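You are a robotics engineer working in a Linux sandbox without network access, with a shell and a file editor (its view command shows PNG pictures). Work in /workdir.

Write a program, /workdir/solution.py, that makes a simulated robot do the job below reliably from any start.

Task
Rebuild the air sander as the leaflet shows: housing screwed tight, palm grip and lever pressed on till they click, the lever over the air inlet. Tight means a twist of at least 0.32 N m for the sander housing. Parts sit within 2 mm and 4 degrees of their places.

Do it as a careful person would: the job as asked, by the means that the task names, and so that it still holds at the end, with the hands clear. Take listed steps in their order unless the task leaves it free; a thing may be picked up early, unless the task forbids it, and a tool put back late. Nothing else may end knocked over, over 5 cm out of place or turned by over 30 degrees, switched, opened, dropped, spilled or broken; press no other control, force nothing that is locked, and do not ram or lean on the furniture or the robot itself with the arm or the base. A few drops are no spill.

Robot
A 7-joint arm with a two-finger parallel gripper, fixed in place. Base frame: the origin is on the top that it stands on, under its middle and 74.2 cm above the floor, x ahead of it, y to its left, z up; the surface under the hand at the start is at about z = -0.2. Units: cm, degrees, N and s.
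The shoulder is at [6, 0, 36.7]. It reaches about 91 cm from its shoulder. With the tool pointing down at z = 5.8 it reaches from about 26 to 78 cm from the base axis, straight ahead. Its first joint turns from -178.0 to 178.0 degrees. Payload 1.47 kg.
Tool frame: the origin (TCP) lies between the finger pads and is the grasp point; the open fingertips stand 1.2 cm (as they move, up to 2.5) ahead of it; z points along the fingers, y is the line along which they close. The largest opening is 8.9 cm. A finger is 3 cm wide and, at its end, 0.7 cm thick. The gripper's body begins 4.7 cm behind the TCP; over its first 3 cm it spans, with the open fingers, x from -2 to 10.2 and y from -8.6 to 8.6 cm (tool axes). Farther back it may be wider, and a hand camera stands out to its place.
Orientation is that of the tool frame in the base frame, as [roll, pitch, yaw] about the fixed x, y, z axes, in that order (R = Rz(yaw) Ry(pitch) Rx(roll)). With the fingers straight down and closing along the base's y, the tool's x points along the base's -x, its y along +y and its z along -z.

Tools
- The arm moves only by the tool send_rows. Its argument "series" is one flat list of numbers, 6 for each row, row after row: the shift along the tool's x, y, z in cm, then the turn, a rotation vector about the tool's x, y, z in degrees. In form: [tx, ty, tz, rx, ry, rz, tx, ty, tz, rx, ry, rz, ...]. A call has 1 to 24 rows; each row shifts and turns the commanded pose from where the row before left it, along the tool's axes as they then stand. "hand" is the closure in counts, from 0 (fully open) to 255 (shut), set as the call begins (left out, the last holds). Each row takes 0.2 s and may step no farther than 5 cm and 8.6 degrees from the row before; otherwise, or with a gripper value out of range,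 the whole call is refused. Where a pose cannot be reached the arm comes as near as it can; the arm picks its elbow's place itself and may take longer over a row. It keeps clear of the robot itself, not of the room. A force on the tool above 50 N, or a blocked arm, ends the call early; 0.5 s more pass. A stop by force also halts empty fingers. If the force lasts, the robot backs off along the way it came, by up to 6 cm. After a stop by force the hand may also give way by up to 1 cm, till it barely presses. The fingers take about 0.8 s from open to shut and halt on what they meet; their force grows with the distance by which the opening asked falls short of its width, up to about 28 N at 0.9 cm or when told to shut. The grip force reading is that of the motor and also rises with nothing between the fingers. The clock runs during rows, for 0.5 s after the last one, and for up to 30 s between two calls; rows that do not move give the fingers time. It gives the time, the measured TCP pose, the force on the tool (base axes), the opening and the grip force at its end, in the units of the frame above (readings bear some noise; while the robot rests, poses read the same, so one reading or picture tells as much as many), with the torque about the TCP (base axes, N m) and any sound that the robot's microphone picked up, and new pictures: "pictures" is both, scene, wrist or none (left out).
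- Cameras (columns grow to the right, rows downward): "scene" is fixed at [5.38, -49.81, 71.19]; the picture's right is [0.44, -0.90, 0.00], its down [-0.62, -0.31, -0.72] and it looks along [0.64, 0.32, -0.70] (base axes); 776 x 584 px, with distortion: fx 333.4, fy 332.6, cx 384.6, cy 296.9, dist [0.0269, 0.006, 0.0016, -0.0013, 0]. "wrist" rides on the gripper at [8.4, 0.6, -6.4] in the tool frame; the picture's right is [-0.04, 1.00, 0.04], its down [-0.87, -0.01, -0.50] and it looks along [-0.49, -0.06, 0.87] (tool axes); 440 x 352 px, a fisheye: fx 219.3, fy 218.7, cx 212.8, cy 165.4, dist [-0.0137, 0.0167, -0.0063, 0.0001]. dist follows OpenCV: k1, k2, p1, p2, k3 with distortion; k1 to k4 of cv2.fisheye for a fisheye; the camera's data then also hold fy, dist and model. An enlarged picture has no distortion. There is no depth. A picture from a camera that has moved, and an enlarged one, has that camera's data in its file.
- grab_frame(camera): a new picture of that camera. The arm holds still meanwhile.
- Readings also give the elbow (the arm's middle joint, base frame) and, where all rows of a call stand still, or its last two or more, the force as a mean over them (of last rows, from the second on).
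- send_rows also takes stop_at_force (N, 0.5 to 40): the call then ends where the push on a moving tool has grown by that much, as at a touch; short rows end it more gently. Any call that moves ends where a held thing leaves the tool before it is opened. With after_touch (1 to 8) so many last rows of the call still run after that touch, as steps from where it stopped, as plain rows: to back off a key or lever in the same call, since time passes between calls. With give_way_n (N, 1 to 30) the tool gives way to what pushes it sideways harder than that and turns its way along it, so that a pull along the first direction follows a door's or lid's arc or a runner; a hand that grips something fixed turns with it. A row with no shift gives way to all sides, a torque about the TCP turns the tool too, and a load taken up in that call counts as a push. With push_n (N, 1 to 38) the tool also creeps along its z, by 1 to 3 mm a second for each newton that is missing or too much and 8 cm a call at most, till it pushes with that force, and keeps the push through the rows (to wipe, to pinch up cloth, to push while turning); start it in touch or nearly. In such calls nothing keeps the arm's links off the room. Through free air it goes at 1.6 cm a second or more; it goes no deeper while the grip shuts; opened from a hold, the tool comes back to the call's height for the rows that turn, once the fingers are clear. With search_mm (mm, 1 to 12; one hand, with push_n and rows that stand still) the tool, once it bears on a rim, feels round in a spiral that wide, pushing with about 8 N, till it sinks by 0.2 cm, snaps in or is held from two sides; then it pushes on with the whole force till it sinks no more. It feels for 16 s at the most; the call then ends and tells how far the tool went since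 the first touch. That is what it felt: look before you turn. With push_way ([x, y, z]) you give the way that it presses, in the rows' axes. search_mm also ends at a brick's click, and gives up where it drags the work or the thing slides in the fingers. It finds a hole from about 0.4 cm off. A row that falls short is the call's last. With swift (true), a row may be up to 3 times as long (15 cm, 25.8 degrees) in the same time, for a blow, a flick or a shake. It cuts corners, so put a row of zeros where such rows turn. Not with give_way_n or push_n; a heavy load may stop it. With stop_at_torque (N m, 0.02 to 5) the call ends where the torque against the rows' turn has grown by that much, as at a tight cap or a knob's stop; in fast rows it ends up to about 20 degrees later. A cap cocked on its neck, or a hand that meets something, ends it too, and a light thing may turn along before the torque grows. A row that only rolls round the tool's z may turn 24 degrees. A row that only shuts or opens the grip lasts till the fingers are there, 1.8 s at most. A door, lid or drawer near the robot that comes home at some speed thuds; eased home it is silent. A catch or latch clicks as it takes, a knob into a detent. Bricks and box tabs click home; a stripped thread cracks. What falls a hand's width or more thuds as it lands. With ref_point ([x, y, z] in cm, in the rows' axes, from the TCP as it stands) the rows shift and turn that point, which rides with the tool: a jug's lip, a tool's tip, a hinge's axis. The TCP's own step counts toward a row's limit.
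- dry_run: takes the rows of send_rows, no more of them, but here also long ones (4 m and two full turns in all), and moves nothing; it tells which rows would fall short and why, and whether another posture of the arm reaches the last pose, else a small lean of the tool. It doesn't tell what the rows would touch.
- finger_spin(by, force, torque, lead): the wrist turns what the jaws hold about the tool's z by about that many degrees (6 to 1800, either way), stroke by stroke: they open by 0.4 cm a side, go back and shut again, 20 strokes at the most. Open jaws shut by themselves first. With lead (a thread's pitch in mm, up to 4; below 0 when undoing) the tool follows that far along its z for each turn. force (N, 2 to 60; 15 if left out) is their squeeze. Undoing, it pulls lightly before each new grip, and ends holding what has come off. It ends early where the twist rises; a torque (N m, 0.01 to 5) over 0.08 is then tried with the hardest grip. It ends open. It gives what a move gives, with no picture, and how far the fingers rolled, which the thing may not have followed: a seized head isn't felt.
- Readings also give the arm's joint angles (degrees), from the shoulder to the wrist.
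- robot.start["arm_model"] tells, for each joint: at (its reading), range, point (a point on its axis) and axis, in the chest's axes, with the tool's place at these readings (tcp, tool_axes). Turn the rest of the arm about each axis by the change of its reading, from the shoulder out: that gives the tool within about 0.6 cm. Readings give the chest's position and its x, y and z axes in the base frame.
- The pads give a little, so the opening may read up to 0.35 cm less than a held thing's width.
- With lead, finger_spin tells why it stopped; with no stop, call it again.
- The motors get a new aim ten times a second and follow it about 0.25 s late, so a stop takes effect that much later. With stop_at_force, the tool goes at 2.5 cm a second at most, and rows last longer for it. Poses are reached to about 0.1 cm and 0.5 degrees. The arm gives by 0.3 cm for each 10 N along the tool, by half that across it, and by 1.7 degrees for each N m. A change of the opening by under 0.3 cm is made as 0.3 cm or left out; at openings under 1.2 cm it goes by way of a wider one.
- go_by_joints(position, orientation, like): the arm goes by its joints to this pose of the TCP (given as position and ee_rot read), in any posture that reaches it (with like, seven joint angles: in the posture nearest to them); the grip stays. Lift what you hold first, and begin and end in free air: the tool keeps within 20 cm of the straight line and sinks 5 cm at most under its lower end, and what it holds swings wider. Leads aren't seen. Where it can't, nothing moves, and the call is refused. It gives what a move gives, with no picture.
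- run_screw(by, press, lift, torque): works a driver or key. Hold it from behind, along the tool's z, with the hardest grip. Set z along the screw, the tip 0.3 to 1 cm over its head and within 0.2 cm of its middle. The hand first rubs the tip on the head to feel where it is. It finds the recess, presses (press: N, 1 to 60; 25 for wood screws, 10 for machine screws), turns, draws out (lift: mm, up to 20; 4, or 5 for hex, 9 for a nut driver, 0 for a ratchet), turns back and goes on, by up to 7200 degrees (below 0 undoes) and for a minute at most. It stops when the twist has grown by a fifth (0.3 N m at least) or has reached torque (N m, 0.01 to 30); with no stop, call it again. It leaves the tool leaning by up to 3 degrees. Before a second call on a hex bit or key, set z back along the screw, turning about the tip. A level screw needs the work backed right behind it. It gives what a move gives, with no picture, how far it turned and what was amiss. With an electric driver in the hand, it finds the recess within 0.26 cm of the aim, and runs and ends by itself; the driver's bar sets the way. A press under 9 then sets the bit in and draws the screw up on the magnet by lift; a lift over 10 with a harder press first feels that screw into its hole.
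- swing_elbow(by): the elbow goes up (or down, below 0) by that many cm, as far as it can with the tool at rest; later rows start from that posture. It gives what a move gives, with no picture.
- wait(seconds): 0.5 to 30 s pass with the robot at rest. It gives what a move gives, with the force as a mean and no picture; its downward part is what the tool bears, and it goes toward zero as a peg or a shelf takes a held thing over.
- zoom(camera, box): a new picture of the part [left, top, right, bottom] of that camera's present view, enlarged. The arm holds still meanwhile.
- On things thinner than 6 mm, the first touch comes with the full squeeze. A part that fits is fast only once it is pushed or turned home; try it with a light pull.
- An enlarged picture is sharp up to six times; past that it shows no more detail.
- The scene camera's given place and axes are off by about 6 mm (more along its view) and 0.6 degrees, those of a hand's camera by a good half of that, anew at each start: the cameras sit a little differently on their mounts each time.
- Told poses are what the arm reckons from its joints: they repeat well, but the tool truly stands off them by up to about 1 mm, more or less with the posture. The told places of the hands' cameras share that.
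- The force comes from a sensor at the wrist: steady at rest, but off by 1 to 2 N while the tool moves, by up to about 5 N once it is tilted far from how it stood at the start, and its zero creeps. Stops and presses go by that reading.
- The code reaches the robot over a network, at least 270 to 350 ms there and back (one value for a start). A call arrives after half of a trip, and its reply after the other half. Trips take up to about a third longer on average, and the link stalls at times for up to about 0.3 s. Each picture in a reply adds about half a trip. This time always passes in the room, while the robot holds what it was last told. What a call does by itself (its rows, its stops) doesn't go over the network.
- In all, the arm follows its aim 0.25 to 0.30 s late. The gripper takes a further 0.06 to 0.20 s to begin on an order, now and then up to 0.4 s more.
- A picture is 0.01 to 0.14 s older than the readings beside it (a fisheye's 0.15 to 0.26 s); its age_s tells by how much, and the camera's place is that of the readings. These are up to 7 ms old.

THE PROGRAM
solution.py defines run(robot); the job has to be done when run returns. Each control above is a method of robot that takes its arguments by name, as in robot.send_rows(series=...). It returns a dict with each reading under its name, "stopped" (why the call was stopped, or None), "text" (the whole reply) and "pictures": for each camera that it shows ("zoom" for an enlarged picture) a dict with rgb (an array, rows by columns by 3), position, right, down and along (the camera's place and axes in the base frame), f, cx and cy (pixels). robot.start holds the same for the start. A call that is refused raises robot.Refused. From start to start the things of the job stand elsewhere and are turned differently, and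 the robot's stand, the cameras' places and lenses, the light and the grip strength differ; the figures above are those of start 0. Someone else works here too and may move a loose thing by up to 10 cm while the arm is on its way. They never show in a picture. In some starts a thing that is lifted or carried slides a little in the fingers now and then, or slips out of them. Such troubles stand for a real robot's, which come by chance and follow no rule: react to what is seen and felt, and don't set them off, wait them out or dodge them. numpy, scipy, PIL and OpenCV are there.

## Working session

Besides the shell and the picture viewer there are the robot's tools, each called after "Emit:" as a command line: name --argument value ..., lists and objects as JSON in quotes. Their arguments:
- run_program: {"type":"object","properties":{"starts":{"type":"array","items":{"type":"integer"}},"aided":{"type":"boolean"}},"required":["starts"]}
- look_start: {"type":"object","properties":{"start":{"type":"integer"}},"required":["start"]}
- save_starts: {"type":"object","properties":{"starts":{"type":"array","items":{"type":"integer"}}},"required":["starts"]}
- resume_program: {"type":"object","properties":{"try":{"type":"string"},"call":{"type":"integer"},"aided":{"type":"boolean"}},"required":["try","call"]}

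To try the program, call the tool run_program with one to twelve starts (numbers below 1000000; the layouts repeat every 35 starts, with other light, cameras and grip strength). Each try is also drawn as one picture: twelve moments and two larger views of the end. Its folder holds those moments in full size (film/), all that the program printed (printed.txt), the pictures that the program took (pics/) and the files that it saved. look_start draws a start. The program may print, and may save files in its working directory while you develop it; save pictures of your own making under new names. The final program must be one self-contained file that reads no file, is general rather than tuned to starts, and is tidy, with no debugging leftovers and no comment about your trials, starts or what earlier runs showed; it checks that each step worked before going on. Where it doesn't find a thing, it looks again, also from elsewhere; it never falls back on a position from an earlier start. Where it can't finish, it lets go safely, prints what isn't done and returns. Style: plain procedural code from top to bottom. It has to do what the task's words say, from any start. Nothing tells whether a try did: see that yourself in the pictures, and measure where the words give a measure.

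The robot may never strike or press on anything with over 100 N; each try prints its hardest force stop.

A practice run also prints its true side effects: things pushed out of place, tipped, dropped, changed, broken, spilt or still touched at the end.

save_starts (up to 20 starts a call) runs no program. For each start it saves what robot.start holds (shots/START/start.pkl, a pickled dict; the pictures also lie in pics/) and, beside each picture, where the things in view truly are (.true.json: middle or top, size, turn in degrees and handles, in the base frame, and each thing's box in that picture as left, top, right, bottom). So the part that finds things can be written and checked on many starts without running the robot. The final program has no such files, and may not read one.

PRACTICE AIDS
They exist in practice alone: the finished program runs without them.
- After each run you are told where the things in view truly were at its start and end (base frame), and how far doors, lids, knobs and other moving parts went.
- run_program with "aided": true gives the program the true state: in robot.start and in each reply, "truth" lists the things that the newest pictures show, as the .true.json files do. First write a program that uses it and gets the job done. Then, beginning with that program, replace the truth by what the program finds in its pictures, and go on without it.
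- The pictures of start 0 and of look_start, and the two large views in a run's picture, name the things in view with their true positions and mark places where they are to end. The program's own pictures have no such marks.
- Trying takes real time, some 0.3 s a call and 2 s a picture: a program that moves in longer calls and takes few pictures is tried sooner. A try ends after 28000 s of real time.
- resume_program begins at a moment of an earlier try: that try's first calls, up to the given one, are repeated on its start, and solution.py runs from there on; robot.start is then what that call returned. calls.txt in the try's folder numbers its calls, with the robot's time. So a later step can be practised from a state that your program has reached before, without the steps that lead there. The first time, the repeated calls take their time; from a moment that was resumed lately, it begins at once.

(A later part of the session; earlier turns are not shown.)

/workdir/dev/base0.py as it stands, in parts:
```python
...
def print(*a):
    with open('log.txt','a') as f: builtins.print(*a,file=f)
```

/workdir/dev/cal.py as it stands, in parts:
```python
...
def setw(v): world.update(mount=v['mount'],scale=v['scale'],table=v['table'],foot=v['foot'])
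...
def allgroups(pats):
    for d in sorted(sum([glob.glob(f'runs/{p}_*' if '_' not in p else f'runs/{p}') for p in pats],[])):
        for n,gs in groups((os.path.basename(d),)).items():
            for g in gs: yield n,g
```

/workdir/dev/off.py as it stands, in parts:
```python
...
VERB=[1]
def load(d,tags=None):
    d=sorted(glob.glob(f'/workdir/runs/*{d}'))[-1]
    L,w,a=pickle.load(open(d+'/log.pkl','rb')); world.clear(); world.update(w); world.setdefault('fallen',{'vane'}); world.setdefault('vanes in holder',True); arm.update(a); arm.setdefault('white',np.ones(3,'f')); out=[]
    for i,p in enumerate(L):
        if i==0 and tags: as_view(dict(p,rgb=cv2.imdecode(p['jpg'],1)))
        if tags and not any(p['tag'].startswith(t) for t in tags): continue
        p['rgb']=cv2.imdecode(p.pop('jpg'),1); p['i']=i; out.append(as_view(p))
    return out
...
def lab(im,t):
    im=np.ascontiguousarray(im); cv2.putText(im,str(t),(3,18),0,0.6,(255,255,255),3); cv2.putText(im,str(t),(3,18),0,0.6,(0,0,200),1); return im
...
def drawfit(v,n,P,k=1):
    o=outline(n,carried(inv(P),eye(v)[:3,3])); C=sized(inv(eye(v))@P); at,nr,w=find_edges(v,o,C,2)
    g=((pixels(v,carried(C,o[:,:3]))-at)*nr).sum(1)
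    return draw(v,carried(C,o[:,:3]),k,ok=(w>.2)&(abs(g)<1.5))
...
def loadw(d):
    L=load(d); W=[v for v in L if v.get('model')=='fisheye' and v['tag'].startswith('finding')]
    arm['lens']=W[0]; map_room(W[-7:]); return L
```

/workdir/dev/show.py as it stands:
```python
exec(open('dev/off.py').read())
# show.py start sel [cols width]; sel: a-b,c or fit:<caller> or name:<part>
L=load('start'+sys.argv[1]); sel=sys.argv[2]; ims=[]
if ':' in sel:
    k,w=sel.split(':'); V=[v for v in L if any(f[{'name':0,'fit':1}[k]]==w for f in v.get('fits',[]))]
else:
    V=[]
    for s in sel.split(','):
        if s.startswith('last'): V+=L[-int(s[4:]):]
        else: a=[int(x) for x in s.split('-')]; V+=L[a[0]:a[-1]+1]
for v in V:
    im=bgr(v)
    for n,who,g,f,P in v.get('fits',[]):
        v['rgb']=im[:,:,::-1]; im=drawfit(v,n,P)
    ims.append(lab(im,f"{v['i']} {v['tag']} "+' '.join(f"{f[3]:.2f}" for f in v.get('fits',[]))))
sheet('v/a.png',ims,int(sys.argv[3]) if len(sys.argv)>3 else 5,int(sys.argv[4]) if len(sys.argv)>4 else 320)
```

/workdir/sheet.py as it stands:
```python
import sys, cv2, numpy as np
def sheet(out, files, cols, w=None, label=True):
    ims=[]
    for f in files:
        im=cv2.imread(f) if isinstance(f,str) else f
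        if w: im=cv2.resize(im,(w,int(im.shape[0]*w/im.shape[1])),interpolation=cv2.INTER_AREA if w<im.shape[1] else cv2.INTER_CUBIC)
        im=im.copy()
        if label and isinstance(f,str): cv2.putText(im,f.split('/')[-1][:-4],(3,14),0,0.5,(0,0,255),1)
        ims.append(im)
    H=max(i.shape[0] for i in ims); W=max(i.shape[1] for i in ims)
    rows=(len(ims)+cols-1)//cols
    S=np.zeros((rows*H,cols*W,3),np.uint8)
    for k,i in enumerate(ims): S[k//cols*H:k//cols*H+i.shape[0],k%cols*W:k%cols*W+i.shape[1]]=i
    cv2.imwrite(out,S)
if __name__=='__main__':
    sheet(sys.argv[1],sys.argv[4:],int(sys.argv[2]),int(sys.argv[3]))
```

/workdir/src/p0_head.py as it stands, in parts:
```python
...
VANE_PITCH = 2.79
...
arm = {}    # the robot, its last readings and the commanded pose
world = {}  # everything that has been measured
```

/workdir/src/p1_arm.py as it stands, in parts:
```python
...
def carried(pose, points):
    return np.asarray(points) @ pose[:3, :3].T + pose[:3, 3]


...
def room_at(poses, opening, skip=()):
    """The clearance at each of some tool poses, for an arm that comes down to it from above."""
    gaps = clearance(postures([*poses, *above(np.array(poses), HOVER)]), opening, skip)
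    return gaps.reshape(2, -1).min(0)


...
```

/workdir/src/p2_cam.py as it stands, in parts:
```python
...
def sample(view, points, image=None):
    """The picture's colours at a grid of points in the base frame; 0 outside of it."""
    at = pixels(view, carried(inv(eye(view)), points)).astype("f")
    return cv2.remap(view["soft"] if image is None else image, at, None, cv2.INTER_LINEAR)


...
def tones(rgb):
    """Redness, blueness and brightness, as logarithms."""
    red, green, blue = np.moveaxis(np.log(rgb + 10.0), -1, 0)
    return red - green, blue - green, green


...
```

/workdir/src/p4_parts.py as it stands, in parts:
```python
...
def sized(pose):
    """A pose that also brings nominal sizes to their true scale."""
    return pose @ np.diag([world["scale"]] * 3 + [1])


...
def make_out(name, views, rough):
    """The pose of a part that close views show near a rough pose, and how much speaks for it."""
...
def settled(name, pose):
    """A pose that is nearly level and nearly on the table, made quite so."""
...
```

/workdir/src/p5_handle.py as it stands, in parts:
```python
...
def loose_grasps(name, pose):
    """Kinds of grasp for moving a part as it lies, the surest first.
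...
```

View /workdir/v/a.png

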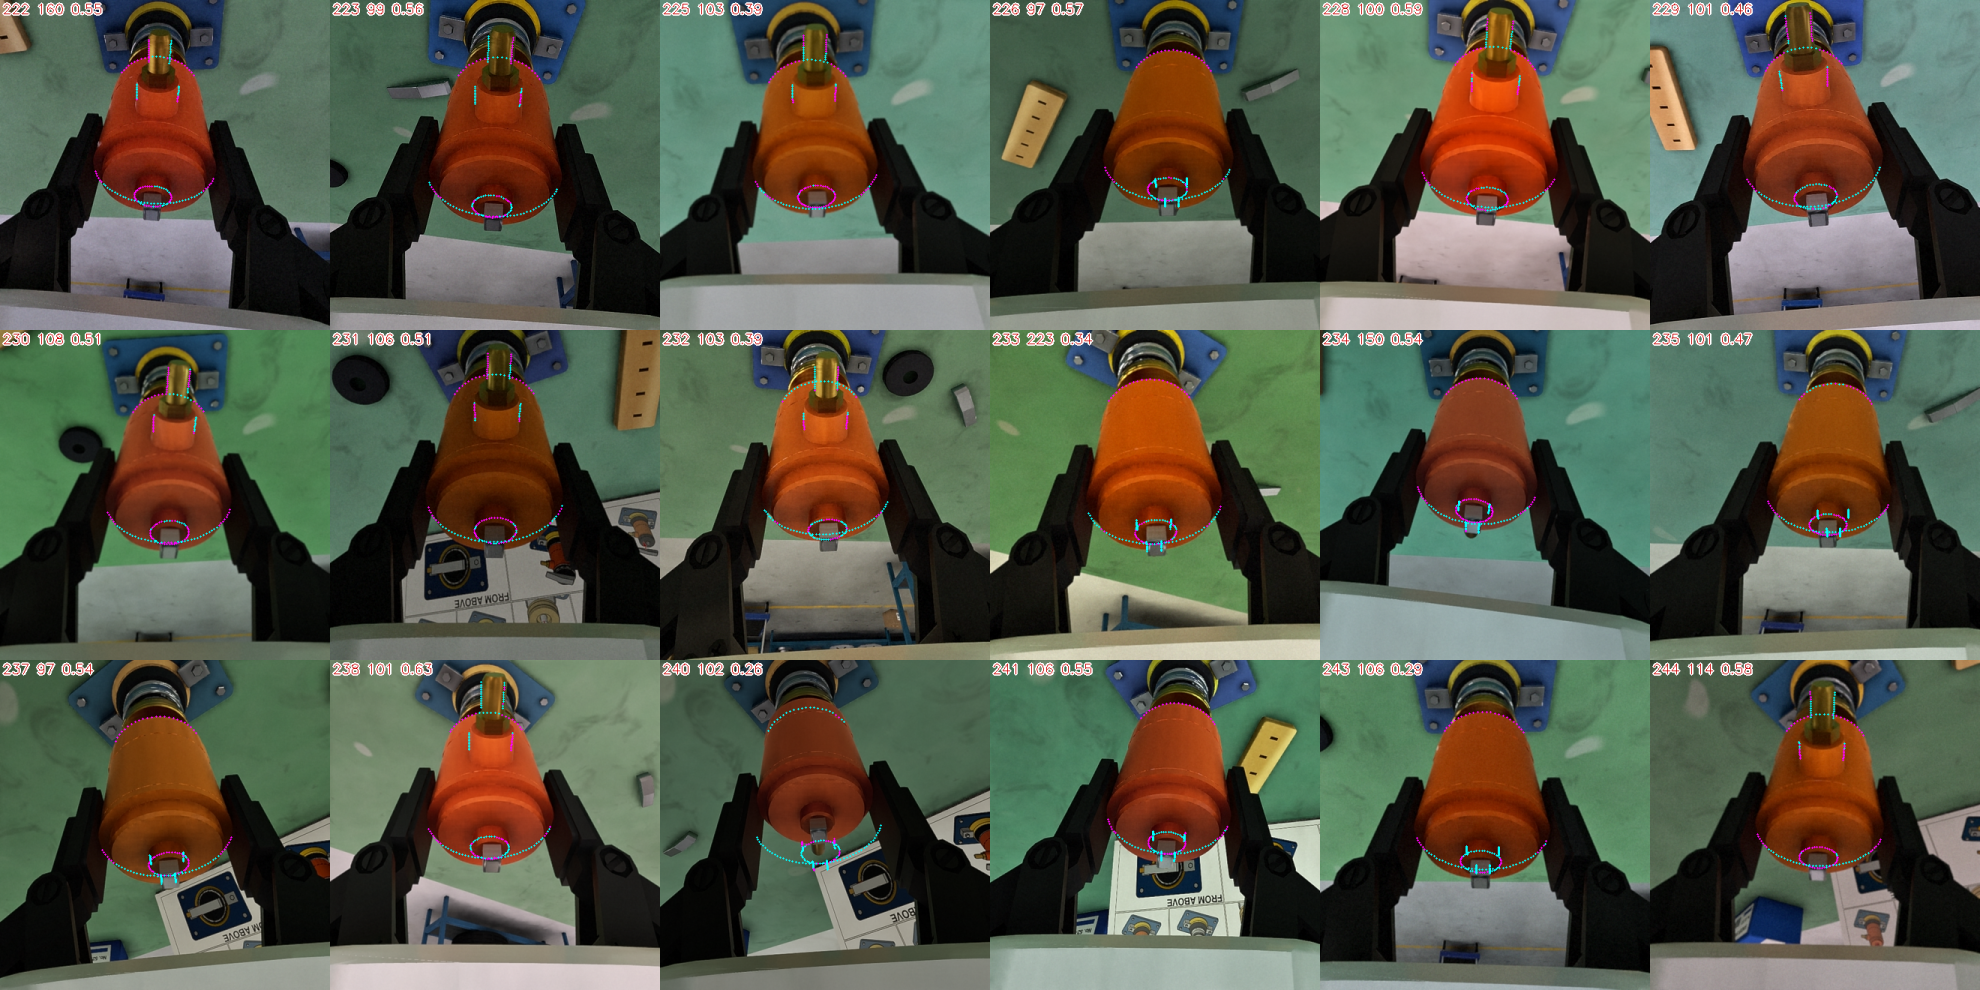

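```bash
cd /workdir && awk '/===== housing/{f=1} f' runs/034_start236/log.txt | grep -vE "wait|pic |^travel" | cut -c1-170 | awk '/#6(1[0-9]|2[0-6]|7[0-9]|8[0-4])|EV|fit/' | head -48; echo ------; awk '/===== housing/{f=1} f' runs/034_start239/log.txt | grep -vE "wait|pic " | cut -c1-170 | head -34
```

```text
fit housing 0.948 0.914 90.000 0.053 TRUE err [2.6 1.1 1.5] yaw 0 tilt 90
fit housing 0.813 0.819 90.000 0.053 TRUE err [-15.   26.6   1.5] yaw -180 tilt 90
fit housing 0.441 0.137 0.102 0.024 TRUE err [ 3.   0.3 19.3] yaw 17 tilt 90
fit housing 0.913 0.889 90.000 0.053 TRUE err [ 3.1 -0.7  1.5] yaw 1 tilt 90
fit housing 0.801 0.811 90.000 0.053 TRUE err [-29.8  -7.3   1.5] yaw 180 tilt 90
fit housing 0.448 0.135 0.268 0.039 TRUE err [ 3.6 -3.1 19.4] yaw -4 tilt 90
EV tip
#611 1014.1 go_b [37.91, 9.1, 25.44] F [-0.1, 0.1, 0.4] Tz 0.010 w 8.890 [ 14 -17   2 146   0  57   1] 
fit housing 0.912 0.864 0.117 -0.028 TRUE err [ 1.3 -0.4  0.7] yaw -0 tilt 0
fit housing 0.720 0.754 90.000 0.026 TRUE err [-17.5  21.5 -16.8] yaw 125 tilt 0
fit housing 0.696 0.738 90.000 0.026 TRUE err [-17.5  -6.4 -16.8] yaw -61 tilt 0
#614 1018.9 send [37.88, 9.09, 25.38] F [-0.1, 0.2, 0.4] Tz 0.010 w 6.800 {'hand': 60} 
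#615 1021.0 go_b [34.94, 7.62, 9.88] F [-0.4, 0.2, 0.3] Tz 0.000 w 6.800 [ 10   2   5 164   0  14  47] 
#618 1024.1 send [34.99, 7.61, 8.94] F [-0.3, 0.5, 0.5] Tz 0.010 w 6.800  
#619 1026.8 send [35.03, 7.59, 5.37] F [-0.4, 0.3, 0.2] Tz 0.010 w 6.800 {'stop_at_force': 4} 
#620 1028.9 send [35.02, 7.59, 5.39] F [-0.5, 0.4, 0.5] Tz 0.020 w 5.620 {'hand': 255} 
#621 1030.4 send [34.98, 7.58, 6.56] F [-0.5, 0.2, -0.8] Tz 0.000 w 5.620  
#622 1031.9 send [35.0, 7.63, 9.85] F [-0.8, 0.4, -0.4] Tz 0.010 w 5.620  
#623 1033.5 go_b [36.98, 8.16, 18.47] F [-0.4, 0.5, -0.6] Tz 0.010 w 5.620 [ 14 -14   0 158   0  36  47] 
#624 1036.3 go_b [46.47, -2.16, 19.11] F [-0.6, 1.4, 0.1] Tz 0.000 w 1.040 [  6   1  -9 141   0  38 -39] heard: thud | stopped: the held thing left the tool; the commande
EV lost
#626 1039.9 send [46.48, -2.06, 19.07] F [-0.4, 0.2, 0.4] Tz 0.010 w 8.890 {'hand': 0} 
EV s
EV s
EV s
fit housing 0.930 0.901 90.000 0.053 TRUE err [ 1.4 -0.4  1.5] yaw 0 tilt 90
fit housing 0.820 0.824 90.000 0.553 TRUE err [-27.7   9.3   6.6] yaw -177 tilt 90
fit housing 0.532 0.113 4.719 2.433 TRUE err [-18.8  18.2  46.3] yaw 110 tilt 90
EV tip
fit housing 0.934 0.830 0.299 -0.006 TRUE err [ 1.1 -0.1  1.1] yaw -0 tilt 0
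fit housing 0.668 0.718 90.000 1.526 TRUE err [-3.  24.6 -1.2] yaw 133 tilt 0
fit housing 0.666 0.716 90.000 1.526 TRUE err [ 3.5  0.  -1.2] yaw -20 tilt 0
#671 1135.2 send [38.7, 10.18, 22.76] F [-0.6, 0.6, 0.1] Tz -0.040 w 6.800 {'hand': 60} 
#672 1138.5 go_b [41.92, 13.72, 17.39] F [-0.7, 0.3, 0.2] Tz -0.010 w 6.800 [ 13  -2   5 150  25  29 -41] 
#673 1141.9 go_b [44.09, 19.62, 9.89] F [-0.5, 0.2, 0.3] Tz 0.020 w 6.800 [ 28  19   0 137   0  24  70] 
#676 1145.0 send [44.14, 19.66, 9.01] F [-0.3, 0.1, 0.2] Tz 0.020 w 6.800  
#677 1147.9 send [44.11, 19.59, 5.43] F [-0.6, 0.4, 0.2] Tz 0.020 w 6.800 {'stop_at_force': 4} 
#678 1150.0 send [44.1, 19.59, 5.43] F [-0.3, 0.4, 0.2] Tz 0.020 w 5.620 {'hand': 255} 
#679 1151.6 send [44.12, 19.61, 6.57] F [-0.6, 0.3, -0.9] Tz 0.020 w 5.620  
#680 1153.2 send [44.08, 19.61, 9.91] F [-0.4, 0.4, -0.7] Tz 0.010 w 5.620  
#681 1154.8 go_b [44.46, 19.77, 17.61] F [-0.1, 0.6, 1.3] Tz 0.030 w 2.410 [ 28   7   0 137   0  36  70] stopped: the held thing left the tool; the commanded pose is now 
EV lost
#683 1158.2 send [44.33, 19.68, 17.46] F [-0.7, 0.3, 0.4] Tz 0.010 w 8.890 {'hand': 0} 
#684 1160.8 go_b [38.81, 17.37, 20.91] F [-0.7, 0.5, 0.0] Tz -0.010 w 8.890 [ 28 -16   0 163  -1  15   2] 
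EV s
EV s
EV s
EV s
------
===== housing
#553 900.0 send [40.67, 32.56, 13.63] F [0.4, 0.8, -0.3] Tz -0.010 w 8.880 {'hand': 0} 
travel [25.111 44.109 20.583] ends [4.491 2.883] gap 2.000 via 0
#554 902.3 go_b [25.21, 44.06, 20.57] F [0.7, 0.4, -0.5] Tz 0.020 w 8.880 [ 66   4   0 141   0  16   1] 
spot housing 0.916 [28.437 49.58   2.294] 90.000
travel [21.829 36.538 18.95 ] ends [3.049 1.808] gap 1.608 via 0
#558 908.0 go_b [21.86, 36.52, 18.9] F [0.1, 0.6, -0.2] Tz -0.030 w 8.880 [ 67   4   2 172   3 -37  -1] 
fit housing 0.952 0.916 90.000 0.053 TRUE err [-0.9 -0.8  1.5] yaw 0 tilt 90
fit housing 0.820 0.824 90.000 0.053 TRUE err [-32.4  -3.8   1.5] yaw -179 tilt 90
fit housing 0.464 0.069 0.126 0.014 TRUE err [-27.    2.8  19.7] yaw -128 tilt 90
move housing cost 104.469 opening 8.880 ['housing', 'vanes', 'vane']
travel [29.281 49.632  9.761] ends [1.814 1.639] gap 1.439 via 14
#561 915.2 go_b [30.81, 40.99, 10.83] F [0.5, 0.1, -0.3] Tz 0.010 w 8.880 [ 57  21   3 136  22  12 -65] 
#562 917.5 go_b [29.33, 49.64, 13.5] F [0.8, 0.2, -0.6] Tz 0.040 w 8.880 [  49   39    3  100   43   61 -132] 
#563 918.6 go_b [29.34, 49.62, 9.75] F [0.6, -0.1, -0.7] Tz 0.000 w 8.880 [  48   43    4   99   44   58 -135] 
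again housing 0.773
#566 921.5 send [29.27, 49.69, 8.94] F [0.5, 0.1, -0.2] Tz 0.020 w 8.880  
#567 924.3 send [29.19, 49.67, 5.22] F [0.2, -0.3, -0.5] Tz -0.030 w 8.880 {'stop_at_force': 4} 
#568 926.5 send [29.85, 49.87, 6.22] F [2.5, -3.5, 17.3] Tz 0.090 w 4.080 {'hand': 255} 
#569 928.5 send [29.4, 49.76, 6.8] F [0.7, -0.1, -0.5] Tz 0.010 w 0.000  stopped in row 3: the held thing left the tool; the commanded pose is now the measured one
#571 931.2 send [29.45, 49.73, 9.71] F [1.3, 0.1, -0.6] Tz 0.040 w 0.000  
EV lost
#572 932.2 send [29.48, 49.73, 9.69] F [1.0, 0.2, -0.6] Tz 0.040 w 0.000  
#573 934.3 send [29.48, 49.73, 9.68] F [1.0, 0.2, -0.5] Tz 0.040 w 8.880 {'hand': 0} 
travel [26.068 44.062 20.583] ends [1.612 3.14 ] gap 0.874 via 0
#574 938.2 go_b [26.08, 44.04, 20.57] F [0.3, 0.9, -0.2] Tz -0.010 w 8.880 [ 66   5   0 141  -1  16   1] 
spot housing 0.881 [26.49  52.221  2.294] 90.000
travel [20.556 38.859 18.95 ] ends [3.167 2.696] gap 2.000 via 0
#578 943.4 go_b [20.53, 38.84, 18.95] F [0.5, 0.5, -0.5] Tz 0.020 w 8.880 [ 70   5   1 169   3 -36  -1] 
fit housing 0.944 0.911 90.000 0.053 TRUE err [0.2 1.7 1.5] yaw 0 tilt 90
fit housing 0.819 0.824 90.000 0.053 TRUE err [-31.2  -1.8   1.5] yaw -178 tilt 90
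fit housing 0.490 0.109 13.867 1.534 TRUE err [-23.4  10.5  40.8] yaw 106 tilt 90
EV nograsp
===== end
```

```bash
cd /workdir && python3 dev/show.py 239 last8 4 400; python3 - <<'E'
import cv2
a=cv2.imread('/workdir/v/a.png'); f=cv2.imread('/workdir/runs/034_start239/film.png')[600:]
f=cv2.resize(f,(a.shape[1],int(f.shape[0]*a.shape[1]/f.shape[1])))
import numpy as np; cv2.imwrite('/workdir/v/a.png',np.vstack([a,f]))
E
```

```text
(no output)
```

View /workdir/v/a.png

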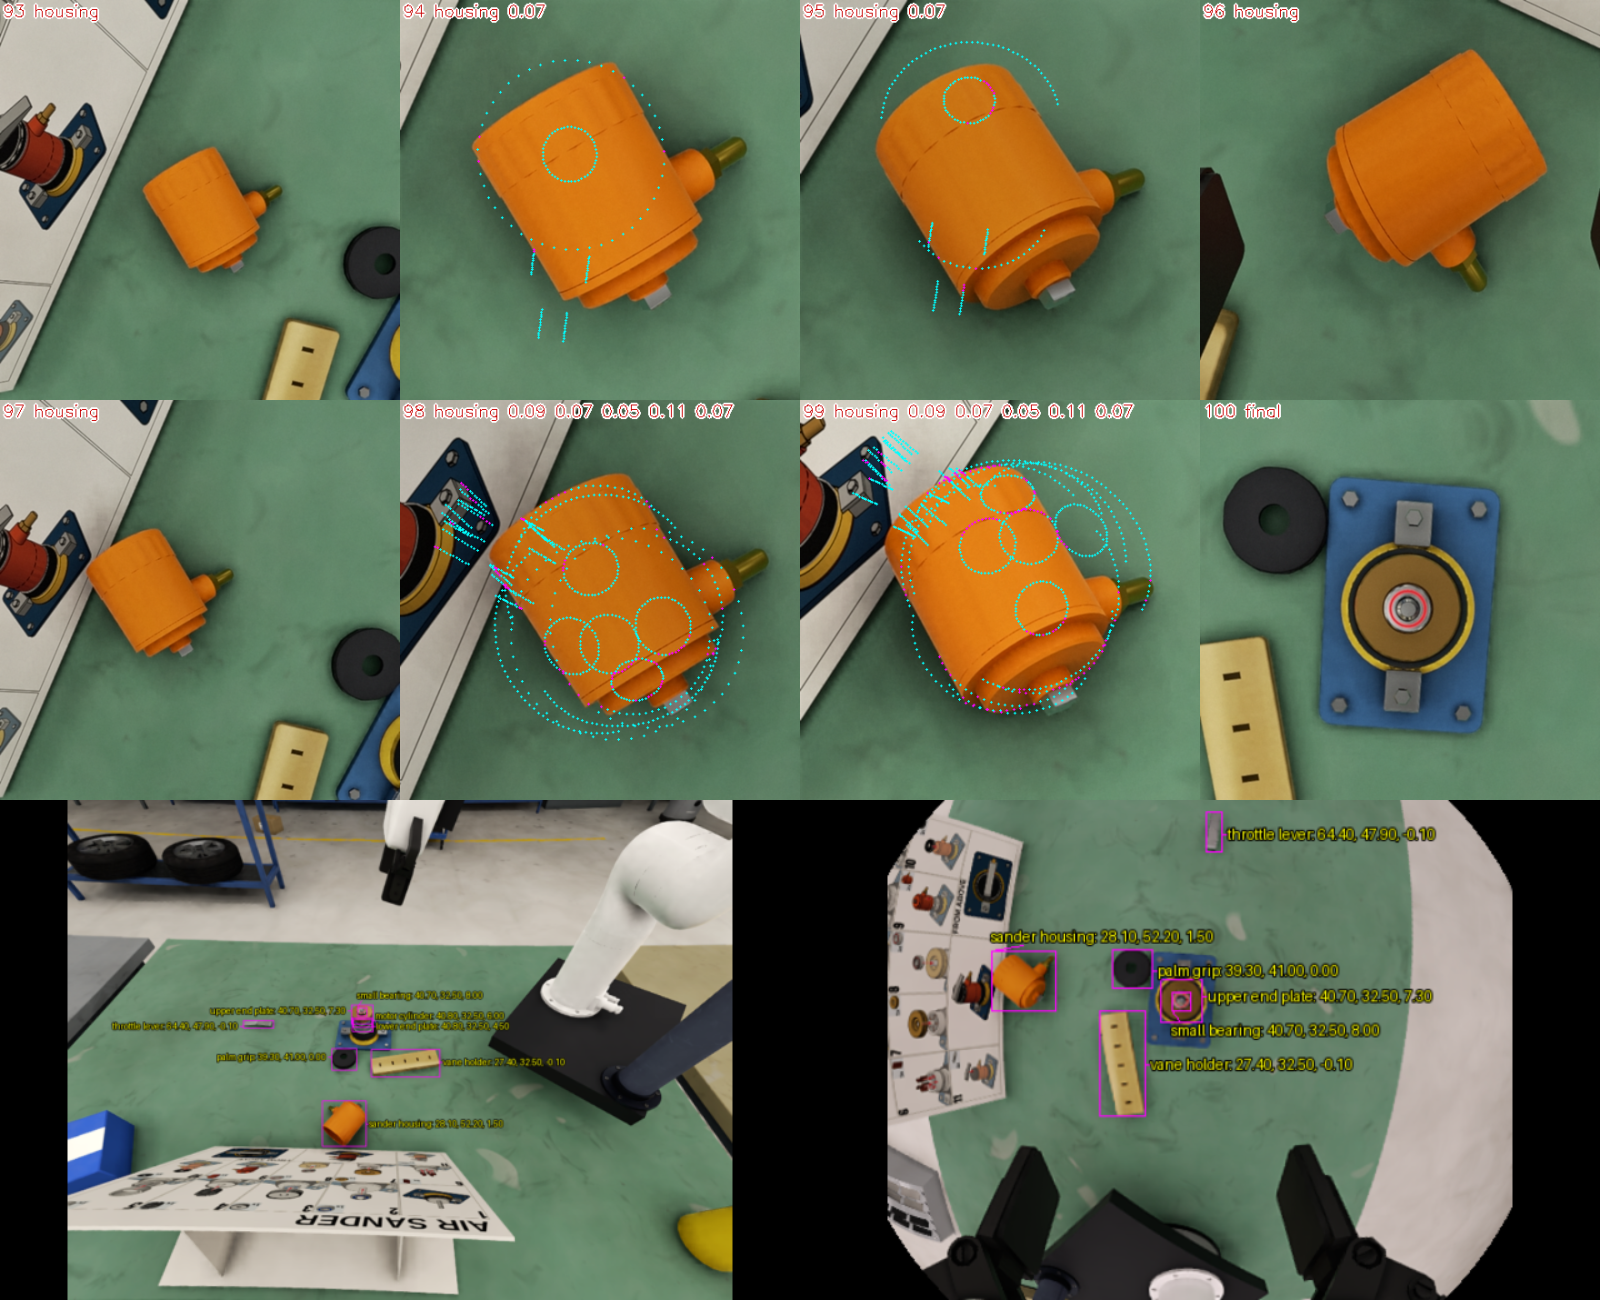

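```bash
cd /workdir && cat > dev/t44.py <<'E'
exec(open('dev/off.py').read()); VERB[0]=0
L=loadw('034_start239'); arm['misses']=0
for k in (95,99):
    n,rough,ids,w=L[k]['rough']; world.update(w)
    m,P=make_out(n,[L[i] for i in ids],rough); P=settled(n,P); print(P.round(2))
    for opening,skip,G,C in list(loose_grasps(n,P))[:6]:
        g=room_at(G,opening,skip); i=g.argmax(); print(round(opening,1),len(g),(g>-90).sum(),(g>.15).sum(),g.max().round(2),C[i].round(),G[i][:3,2],G[i][:3,0])
im=np.hstack([np.clip(world['room'][:,:,z]*12,0,255) for z in (0,4,8,14,22)]).astype('u1')
c=((P[:3,3]-world['floor'][0,0])).round().astype(int)
im=cv2.cvtColor(im,cv2.COLOR_GRAY2BGR)
for j in range(5): im[c[0],c[1]+133*j]=(0,0,255)
cv2.imwrite('v/a.png',cv2.resize(im,None,fx=3,fy=3,interpolation=0))
E
python3 dev/t44.py
```

```text
[[ 0.92  0.39  0.1  27.85]
 [ 0.09  0.04 -1.   53.57]
 [-0.39  0.92 -0.    2.27]
 [ 0.    0.    0.    1.  ]]
8.3 550 421 0 0.08 121.0 [ 0.166  0.886 -0.433] [-0.479  0.456  0.75 ]
6.9 330 248 0 -0.37 61.0 [-0.083  0.862 -0.5  ] [-0.048  0.498  0.866]
6.2 110 79 0 -0.6 81.0 [-0.239  0.747 -0.621] [0.136 0.659 0.74 ]
8.9 550 454 10 0.46 154.0 [-0.734  0.477 -0.483] [-0.548  0.003  0.837]
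8.1 330 275 0 -0.25 63.0 [-0.476 -0.271 -0.837] [ 0.874 -0.046 -0.483]
7.4 110 91 0 -0.65 33.0 [ 0.498  0.048 -0.866] [0.862 0.083 0.5  ]
[[ 0.92  0.39  0.1  26.15]
 [ 0.09  0.04 -1.   56.21]
 [-0.39  0.92 -0.    2.27]
 [ 0.    0.    0.    1.  ]]
8.3 550 400 0 -0.19 97.0 [ 0.468  0.175 -0.866] [ 0.35  -0.937  0.   ]
6.9 330 237 0 -0.56 97.0 [ 0.468  0.175 -0.866] [ 0.35  -0.937  0.   ]
6.2 110 75 0 -0.94 68.0 [-0.498 -0.048 -0.866] [ 0.096 -0.995  0.   ]
8.9 550 424 0 -0.3 124.0 [ 0.207  0.455 -0.866] [-0.91   0.415  0.   ]
8.1 330 261 0 -0.61 94.0 [ 0.53   0.139 -0.837] [ 0.833 -0.271  0.483]
7.4 110 88 0 -0.65 73.0 [ 0.621  0.259 -0.74 ] [ 0.778 -0.092  0.621]
```

View /workdir/v/a.png

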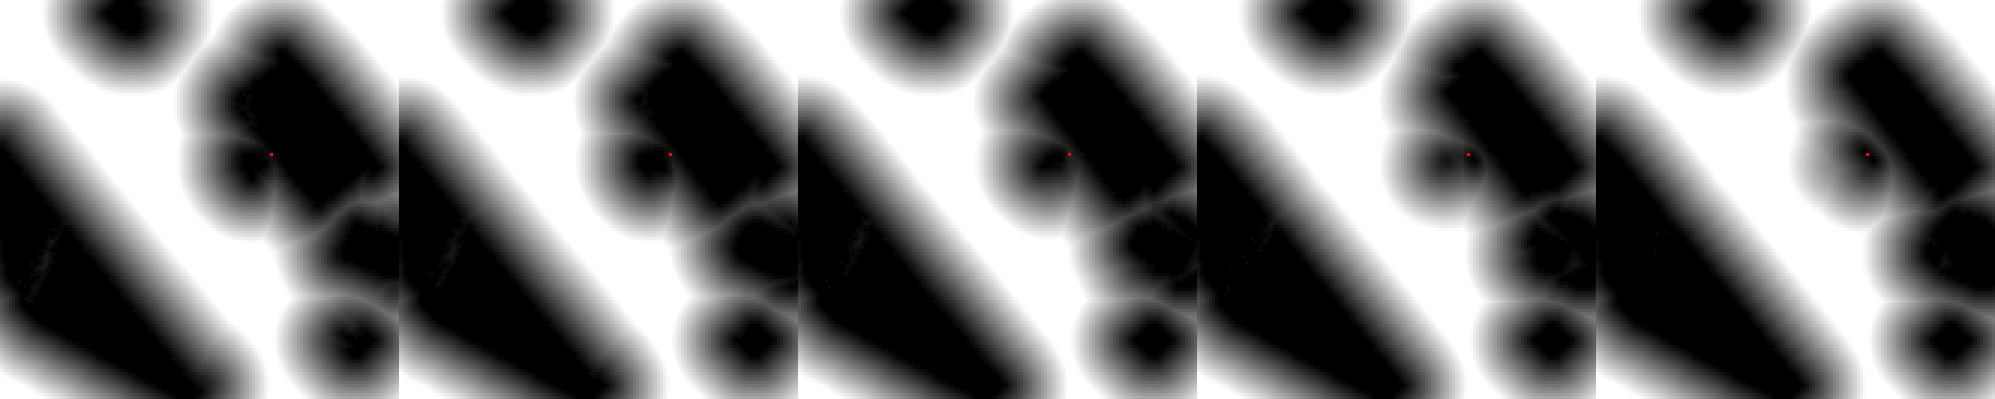

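```bash
cd /workdir && for s in 233 242 243; do echo -n "$s: "; grep -h "again vane" runs/034_start$s/log.txt | cut -c12- | sed -E 's/ +0\. +\].*/]/' | tr -s ' ' | head -16| tr '\n' '|'; echo; done; grep -h "again vane" runs/034_*/log.txt | awk '{print int($3*10)/10}' | sort -n | uniq -c | tr '\n' ' '; cat > dev/t43.py <<'E'
exec(open('dev/cal.py').read()); VERB[0]=0
ims=[]
for d in sys.argv[3:]:
    k=0
    for n,g in allgroups([d]):
        if g['who']==sys.argv[2] and n==sys.argv[1] and k<6:
            v=g['views'][0]; setw(v); ims.append(lab(drawfit(v,n,v['P0']),f"{v['d'][-3:]} {v['i']} {v['f0']:.2f}")); k+=1
sheet('v/a.png',ims[:18],6,330)
E
python3 dev/t43.py vane look_again 034_start233 034_start242 034_start243; awk '/===== palm/{f=1} f' runs/034_start235/log.txt | grep -E "^spot|^fit" | cut -c1-110 | head -8;  awk '/===== palm/{f=1} f' runs/034_start235/log.txt | grep -E "^spot palm|^fit palm" | cut -c1-110 | tail -5
```

```text
233: 0.986 [ 0.075 -0.129]|0.903 [ 0.069 -0.048]|0.181 [ 0.008 -0.051]|0.986 [ 0.113 -0.068]|0.181 [ 0.073 -0.197]|0.792 [ 0.082 -0.049]|0.181 [ 0.066 -0.219]|0.111 [ 0.05 -0.032]|0.167 [ 0.012 -0.126]|0.181 [ 0.006 -0.067]|0.278 [ 0.009 0.093 -0. ] 0.000|0.181 [ 0.018 -0.104]|0.194 [ 0.005 -0.186]|0.208 [ 0.07 -0.219]|0.181 [ 0.011 -0.111]|0.125 [ 0.012 -0.128]|
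242: 0.403 [ 0.032 0.113 -0. ] 0.000|0.486 [ 0.041 0.085 -0. ] 0.000|0.431 [ 0.044 0.094 -0. ] 0.000|0.403 [ 0.038 0.088 -0. ] 0.000|0.472 [-0.004 -0.1 -0. ] 0.001|0.944 [-0.018 -0.108 -0. ] 0.001|
243: 1.000 [ 0.025 -0.044 -0. ] 0.001|0.972 [ 0.01 -0.034]|0.972 [ 0.028 -0.029]|0.236 [-0.031 0.115 -0. ] 0.000|0.986 [ 0.018 -0.019]|0.986 [ 0.053 -0.053]|
     11 0.1       4 0.2       5 0.4       3 0.7       7 0.8      45 0.9       5 1 spot palm grip 0.889 [53.125 -8.084 -0.039] 0.000
fit palm grip 0.777 0.449 0.509 -0.106 TRUE err [-1.6 -0.2 -0.2] yaw 84 tilt 0
spot palm grip 0.328 [53.375 -8.959 -0.039] 0.000
fit palm grip 0.774 0.423 0.452 -0.102 TRUE err [-1.6  0.  -0.2] yaw 86 tilt 0
spot palm grip 0.315 [52.375 -8.584 -0.039] 0.000
fit palm grip 0.759 0.455 0.547 -0.106 TRUE err [-1.8 -0.2 -0.2] yaw 86 tilt 0
spot palm grip 0.298 [54.    -7.834 -0.039] 0.000
fit palm grip 0.683 0.417 0.399 -0.120 TRUE err [-1.1 -0.  -0.4] yaw 83 tilt 0
spot palm grip 0.891 [53.125 -8.209 -0.039] 0.000
fit palm grip 0.761 0.338 177.461 -0.826 TRUE err [ 0.5  0.6 -6.6] yaw 83 tilt 0
fit palm grip 0.392 0.341 125.199 -0.395 TRUE err [-6.5  0.9 16. ] yaw 119 tilt 0
fit palm grip 0.880 0.833 0.213 -0.036 TRUE err [1.2 1.2 0.3] yaw 66 tilt 0
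fit palm grip 0.417 0.268 120.921 0.129 TRUE err [ 9.5 -0.1 22.1] yaw 124 tilt 0
```

View /workdir/v/a.png

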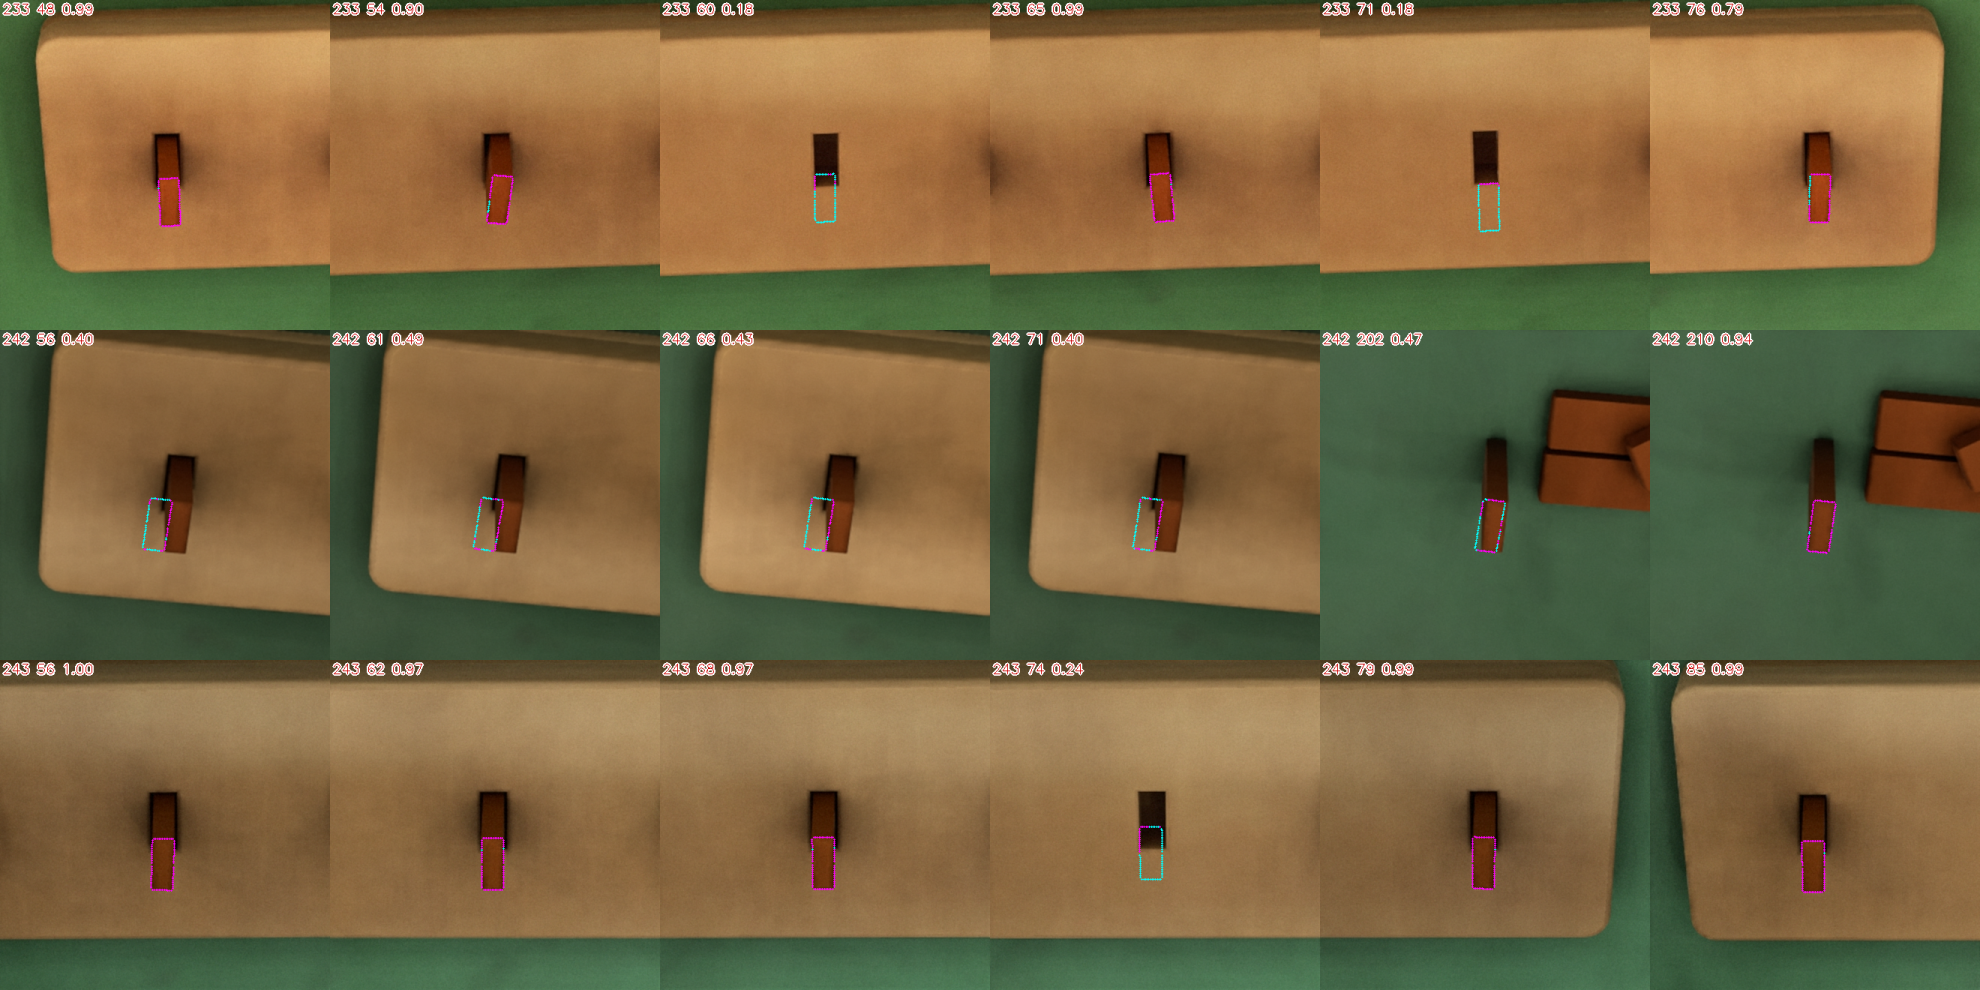

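```bash
cd /workdir && grep -B16 -A3 "^#512 " runs/034_start233/log.txt | grep -vE "wait|pic " | cut -c1-150; grep -B4 "EV nogrip" runs/034_start242/log.txt | grep -E "stop_at_force|255" | cut -c1-120 | head -8; cat > dev/t45.py <<'E'
exec(open('dev/cal.py').read()); VERB[0]=0
R=[]
for d in sorted(glob.glob('runs/03[24]_*')+glob.glob('runs/027_*')):
    L=load(os.path.basename(d),['vanes'])
    for a,b in zip(L,L[1:]):
        if all(any(f[0]=='holder' and f[3]>.6 for f in v.get('fits',[])) for v in (a,b)) and a['truth']:
            setw(a); P=b['fits'][-1][4]
            for al in np.arange(-2,3)*VANE_PITCH:
                c=carried(sized(P),[al,0,1.18]); t=any(t['name']=='rotor vane' and norm(c-t['centre'])<.6 for v in(a,b) for t in v['truth'] or [])
                strips=[np.array(tones(sample(v,carried(sized(P),np.array([[(al+x,y,2.08) for x in np.arange(-20,21)*.05] for y in np.arange(-4,5)*.05]))).mean(0))) for v in (a,b)]
                R.append((int(d.split('start')[1]),a['i'],t,strips))
pickle.dump(R,open('/tmp/sv.pkl','wb')); print(len(R))
E
python3 dev/t45.py; python3 - <<'E'
import pickle,numpy as np
np.set_printoptions(suppress=True,linewidth=200,precision=2)
R=pickle.load(open('/tmp/sv.pkl','rb')); T=np.array([r[2] for r in R]); S=np.array([r[3] for r in R])
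for nm,k in (('red',S[:,:,0]),('red-blue',S[:,:,0]-S[:,:,1]),('red+.3light',S[:,:,0]+.3*S[:,:,2])):
    ridge=(k[...,8:-8]-np.maximum(k[...,:-16],k[...,16:]))[...,6:-6].max(-1)
    for v,x in (('steep',ridge[:,0]),('slant',ridge[:,1]),('min',ridge.min(1))): print(nm,v,np.sort(x[T])[[0,1,2,5,20]],np.sort(x[~T])[[-20,-6,-3,-2,-1]])
E
```

```text
travel [53.095 27.314 29.836] ends [ 5.242 20.488] gap 2.000 via 0
#502 806.7 go_b [47.33, 28.49, 30.1] F [-0.3, -0.2, -0.1] Tz -0.020 w 8.870 [ 20   0   6 127  36  45 -61] 
#503 808.9 go_b [53.08, 27.3, 29.81] F [-0.5, 0.2, 0.1] Tz 0.000 w 8.870 [30 20  1 94  0 71  0] 
fit vane 0.604 0.545 6.529 5.610 TRUE err [-0.2 -1.3  3.4] yaw 0 tilt 0
fit vane 0.407 0.362 90.000 6.640 TRUE err [ 0.4 -3.5  8.4] yaw 0 tilt 0
fit vane 0.355 0.351 89.969 6.919 TRUE err [4.7 2.1 8.7] yaw -36 tilt 0
move vane cost 0.050 opening 2.893 ['vane', 'work', 'plate', 'clamps', 'bolts', 'housing', 'palm grip', 'upper plate', 'small bearing', 'lever', 'hold
#506 818.5 send [53.11, 27.35, 29.84] F [-0.4, 0.0, -0.2] Tz 0.020 w 2.870 {'hand': 172} 
travel [49.604 26.88  14.139] ends [18.992  3.416] gap 2.000 via 0
#507 820.3 go_b [49.61, 26.91, 14.13] F [-0.4, -0.2, 0.0] Tz 0.000 w 2.870 [ 30  24   1 119  -1  37   2] 
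#508 821.3 send [49.64, 26.81, 13.26] F [-0.2, -0.3, -0.1] Tz 0.000 w 2.870  
#509 824.0 send [49.57, 26.9, 9.58] F [-0.4, 0.0, 0.0] Tz 0.000 w 2.870 {'stop_at_force': 4} 
#510 826.0 send [49.58, 26.92, 9.62] F [-0.8, 0.5, 0.1] Tz -0.060 w 0.960 {'hand': 255} 
#511 827.5 send [49.58, 26.93, 9.62] F [11.9, 8.2, -25.6] Tz -0.060 w 0.960  
#512 828.7 send [49.57, 26.88, 9.71] F [-0.4, 0.2, -0.1] Tz -0.050 w 0.960  stops so far: 1, the hardest at 59 N | stopped in row 3: the force on the 
travel [44.54  15.486  6.917] ends [-0.3   5.33] gap -0.500 via 0
#513 830.2 go_b [49.51, 26.77, 9.64] F [-0.4, 1.3, 0.0] Tz 0.040 w 0.960 [ 29  29   3 121  -1  27   0] stops so far: 2, the hardest at 59 N | stopped:
travel [38.526 21.474  6.917] ends [-0.3   5.12] gap -0.500 via 0
#486 893.6 send [28.79, 17.46, 17.78] F [0.3, 0.4, 0.4] Tz 0.010 w 2.880 {'stop_at_force': 4} 
#487 895.7 send [28.88, 17.38, 17.79] F [0.4, 0.5, 0.2] Tz 0.010 w 0.000 {'hand': 255} 
#514 951.2 send [28.9, 17.58, 17.76] F [0.5, 0.5, 0.5] Tz 0.010 w 2.880 {'stop_at_force': 4} 
#515 953.4 send [28.89, 17.57, 17.75] F [0.4, 0.7, 0.4] Tz 0.000 w 0.000 {'hand': 255} 
#544 1011.9 send [28.71, 17.88, 16.18] F [0.3, 0.4, 0.6] Tz 0.020 w 2.880 {'stop_at_force': 4} 
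#545 1014.0 send [28.7, 17.9, 16.31] F [0.3, 0.6, 0.6] Tz 0.030 w 0.000 {'hand': 255} 
#571 1065.5 send [28.81, 18.0, 7.77] F [0.4, 0.6, 0.3] Tz 0.010 w 3.440 {'stop_at_force': 4} 
#572 1067.6 send [28.81, 18.0, 7.77] F [0.5, 0.5, 0.3] Tz 0.010 w 0.000 {'hand': 255} 
1185
red steep [0.2  0.2  0.23 0.23 0.26] [0.25 0.27 0.28 0.28 0.28]
red slant [-0.13 -0.11 -0.1  -0.08 -0.06] [0.27 0.3  0.33 0.33 0.33]
red min [-0.13 -0.11 -0.1  -0.08 -0.06] [0.23 0.24 0.24 0.25 0.25]
red-blue steep [0.23 0.24 0.25 0.26 0.34] [0.66 0.73 0.78 0.86 0.88]
red-blue slant [-0.09 -0.02 -0.02  0.01  0.09] [0.66 0.72 0.73 0.73 0.76]
red-blue min [-0.09 -0.02 -0.02  0.01  0.09] [0.61 0.69 0.72 0.73 0.74]
red+.3light steep [0.13 0.13 0.13 0.14 0.15] [0.01 0.01 0.01 0.01 0.02]
red+.3light slant [0.04 0.04 0.05 0.06 0.07] [0.01 0.01 0.02 0.02 0.03]
red+.3light min [0.04 0.04 0.05 0.06 0.07] [0.01 0.01 0.01 0.01 0.01]
```

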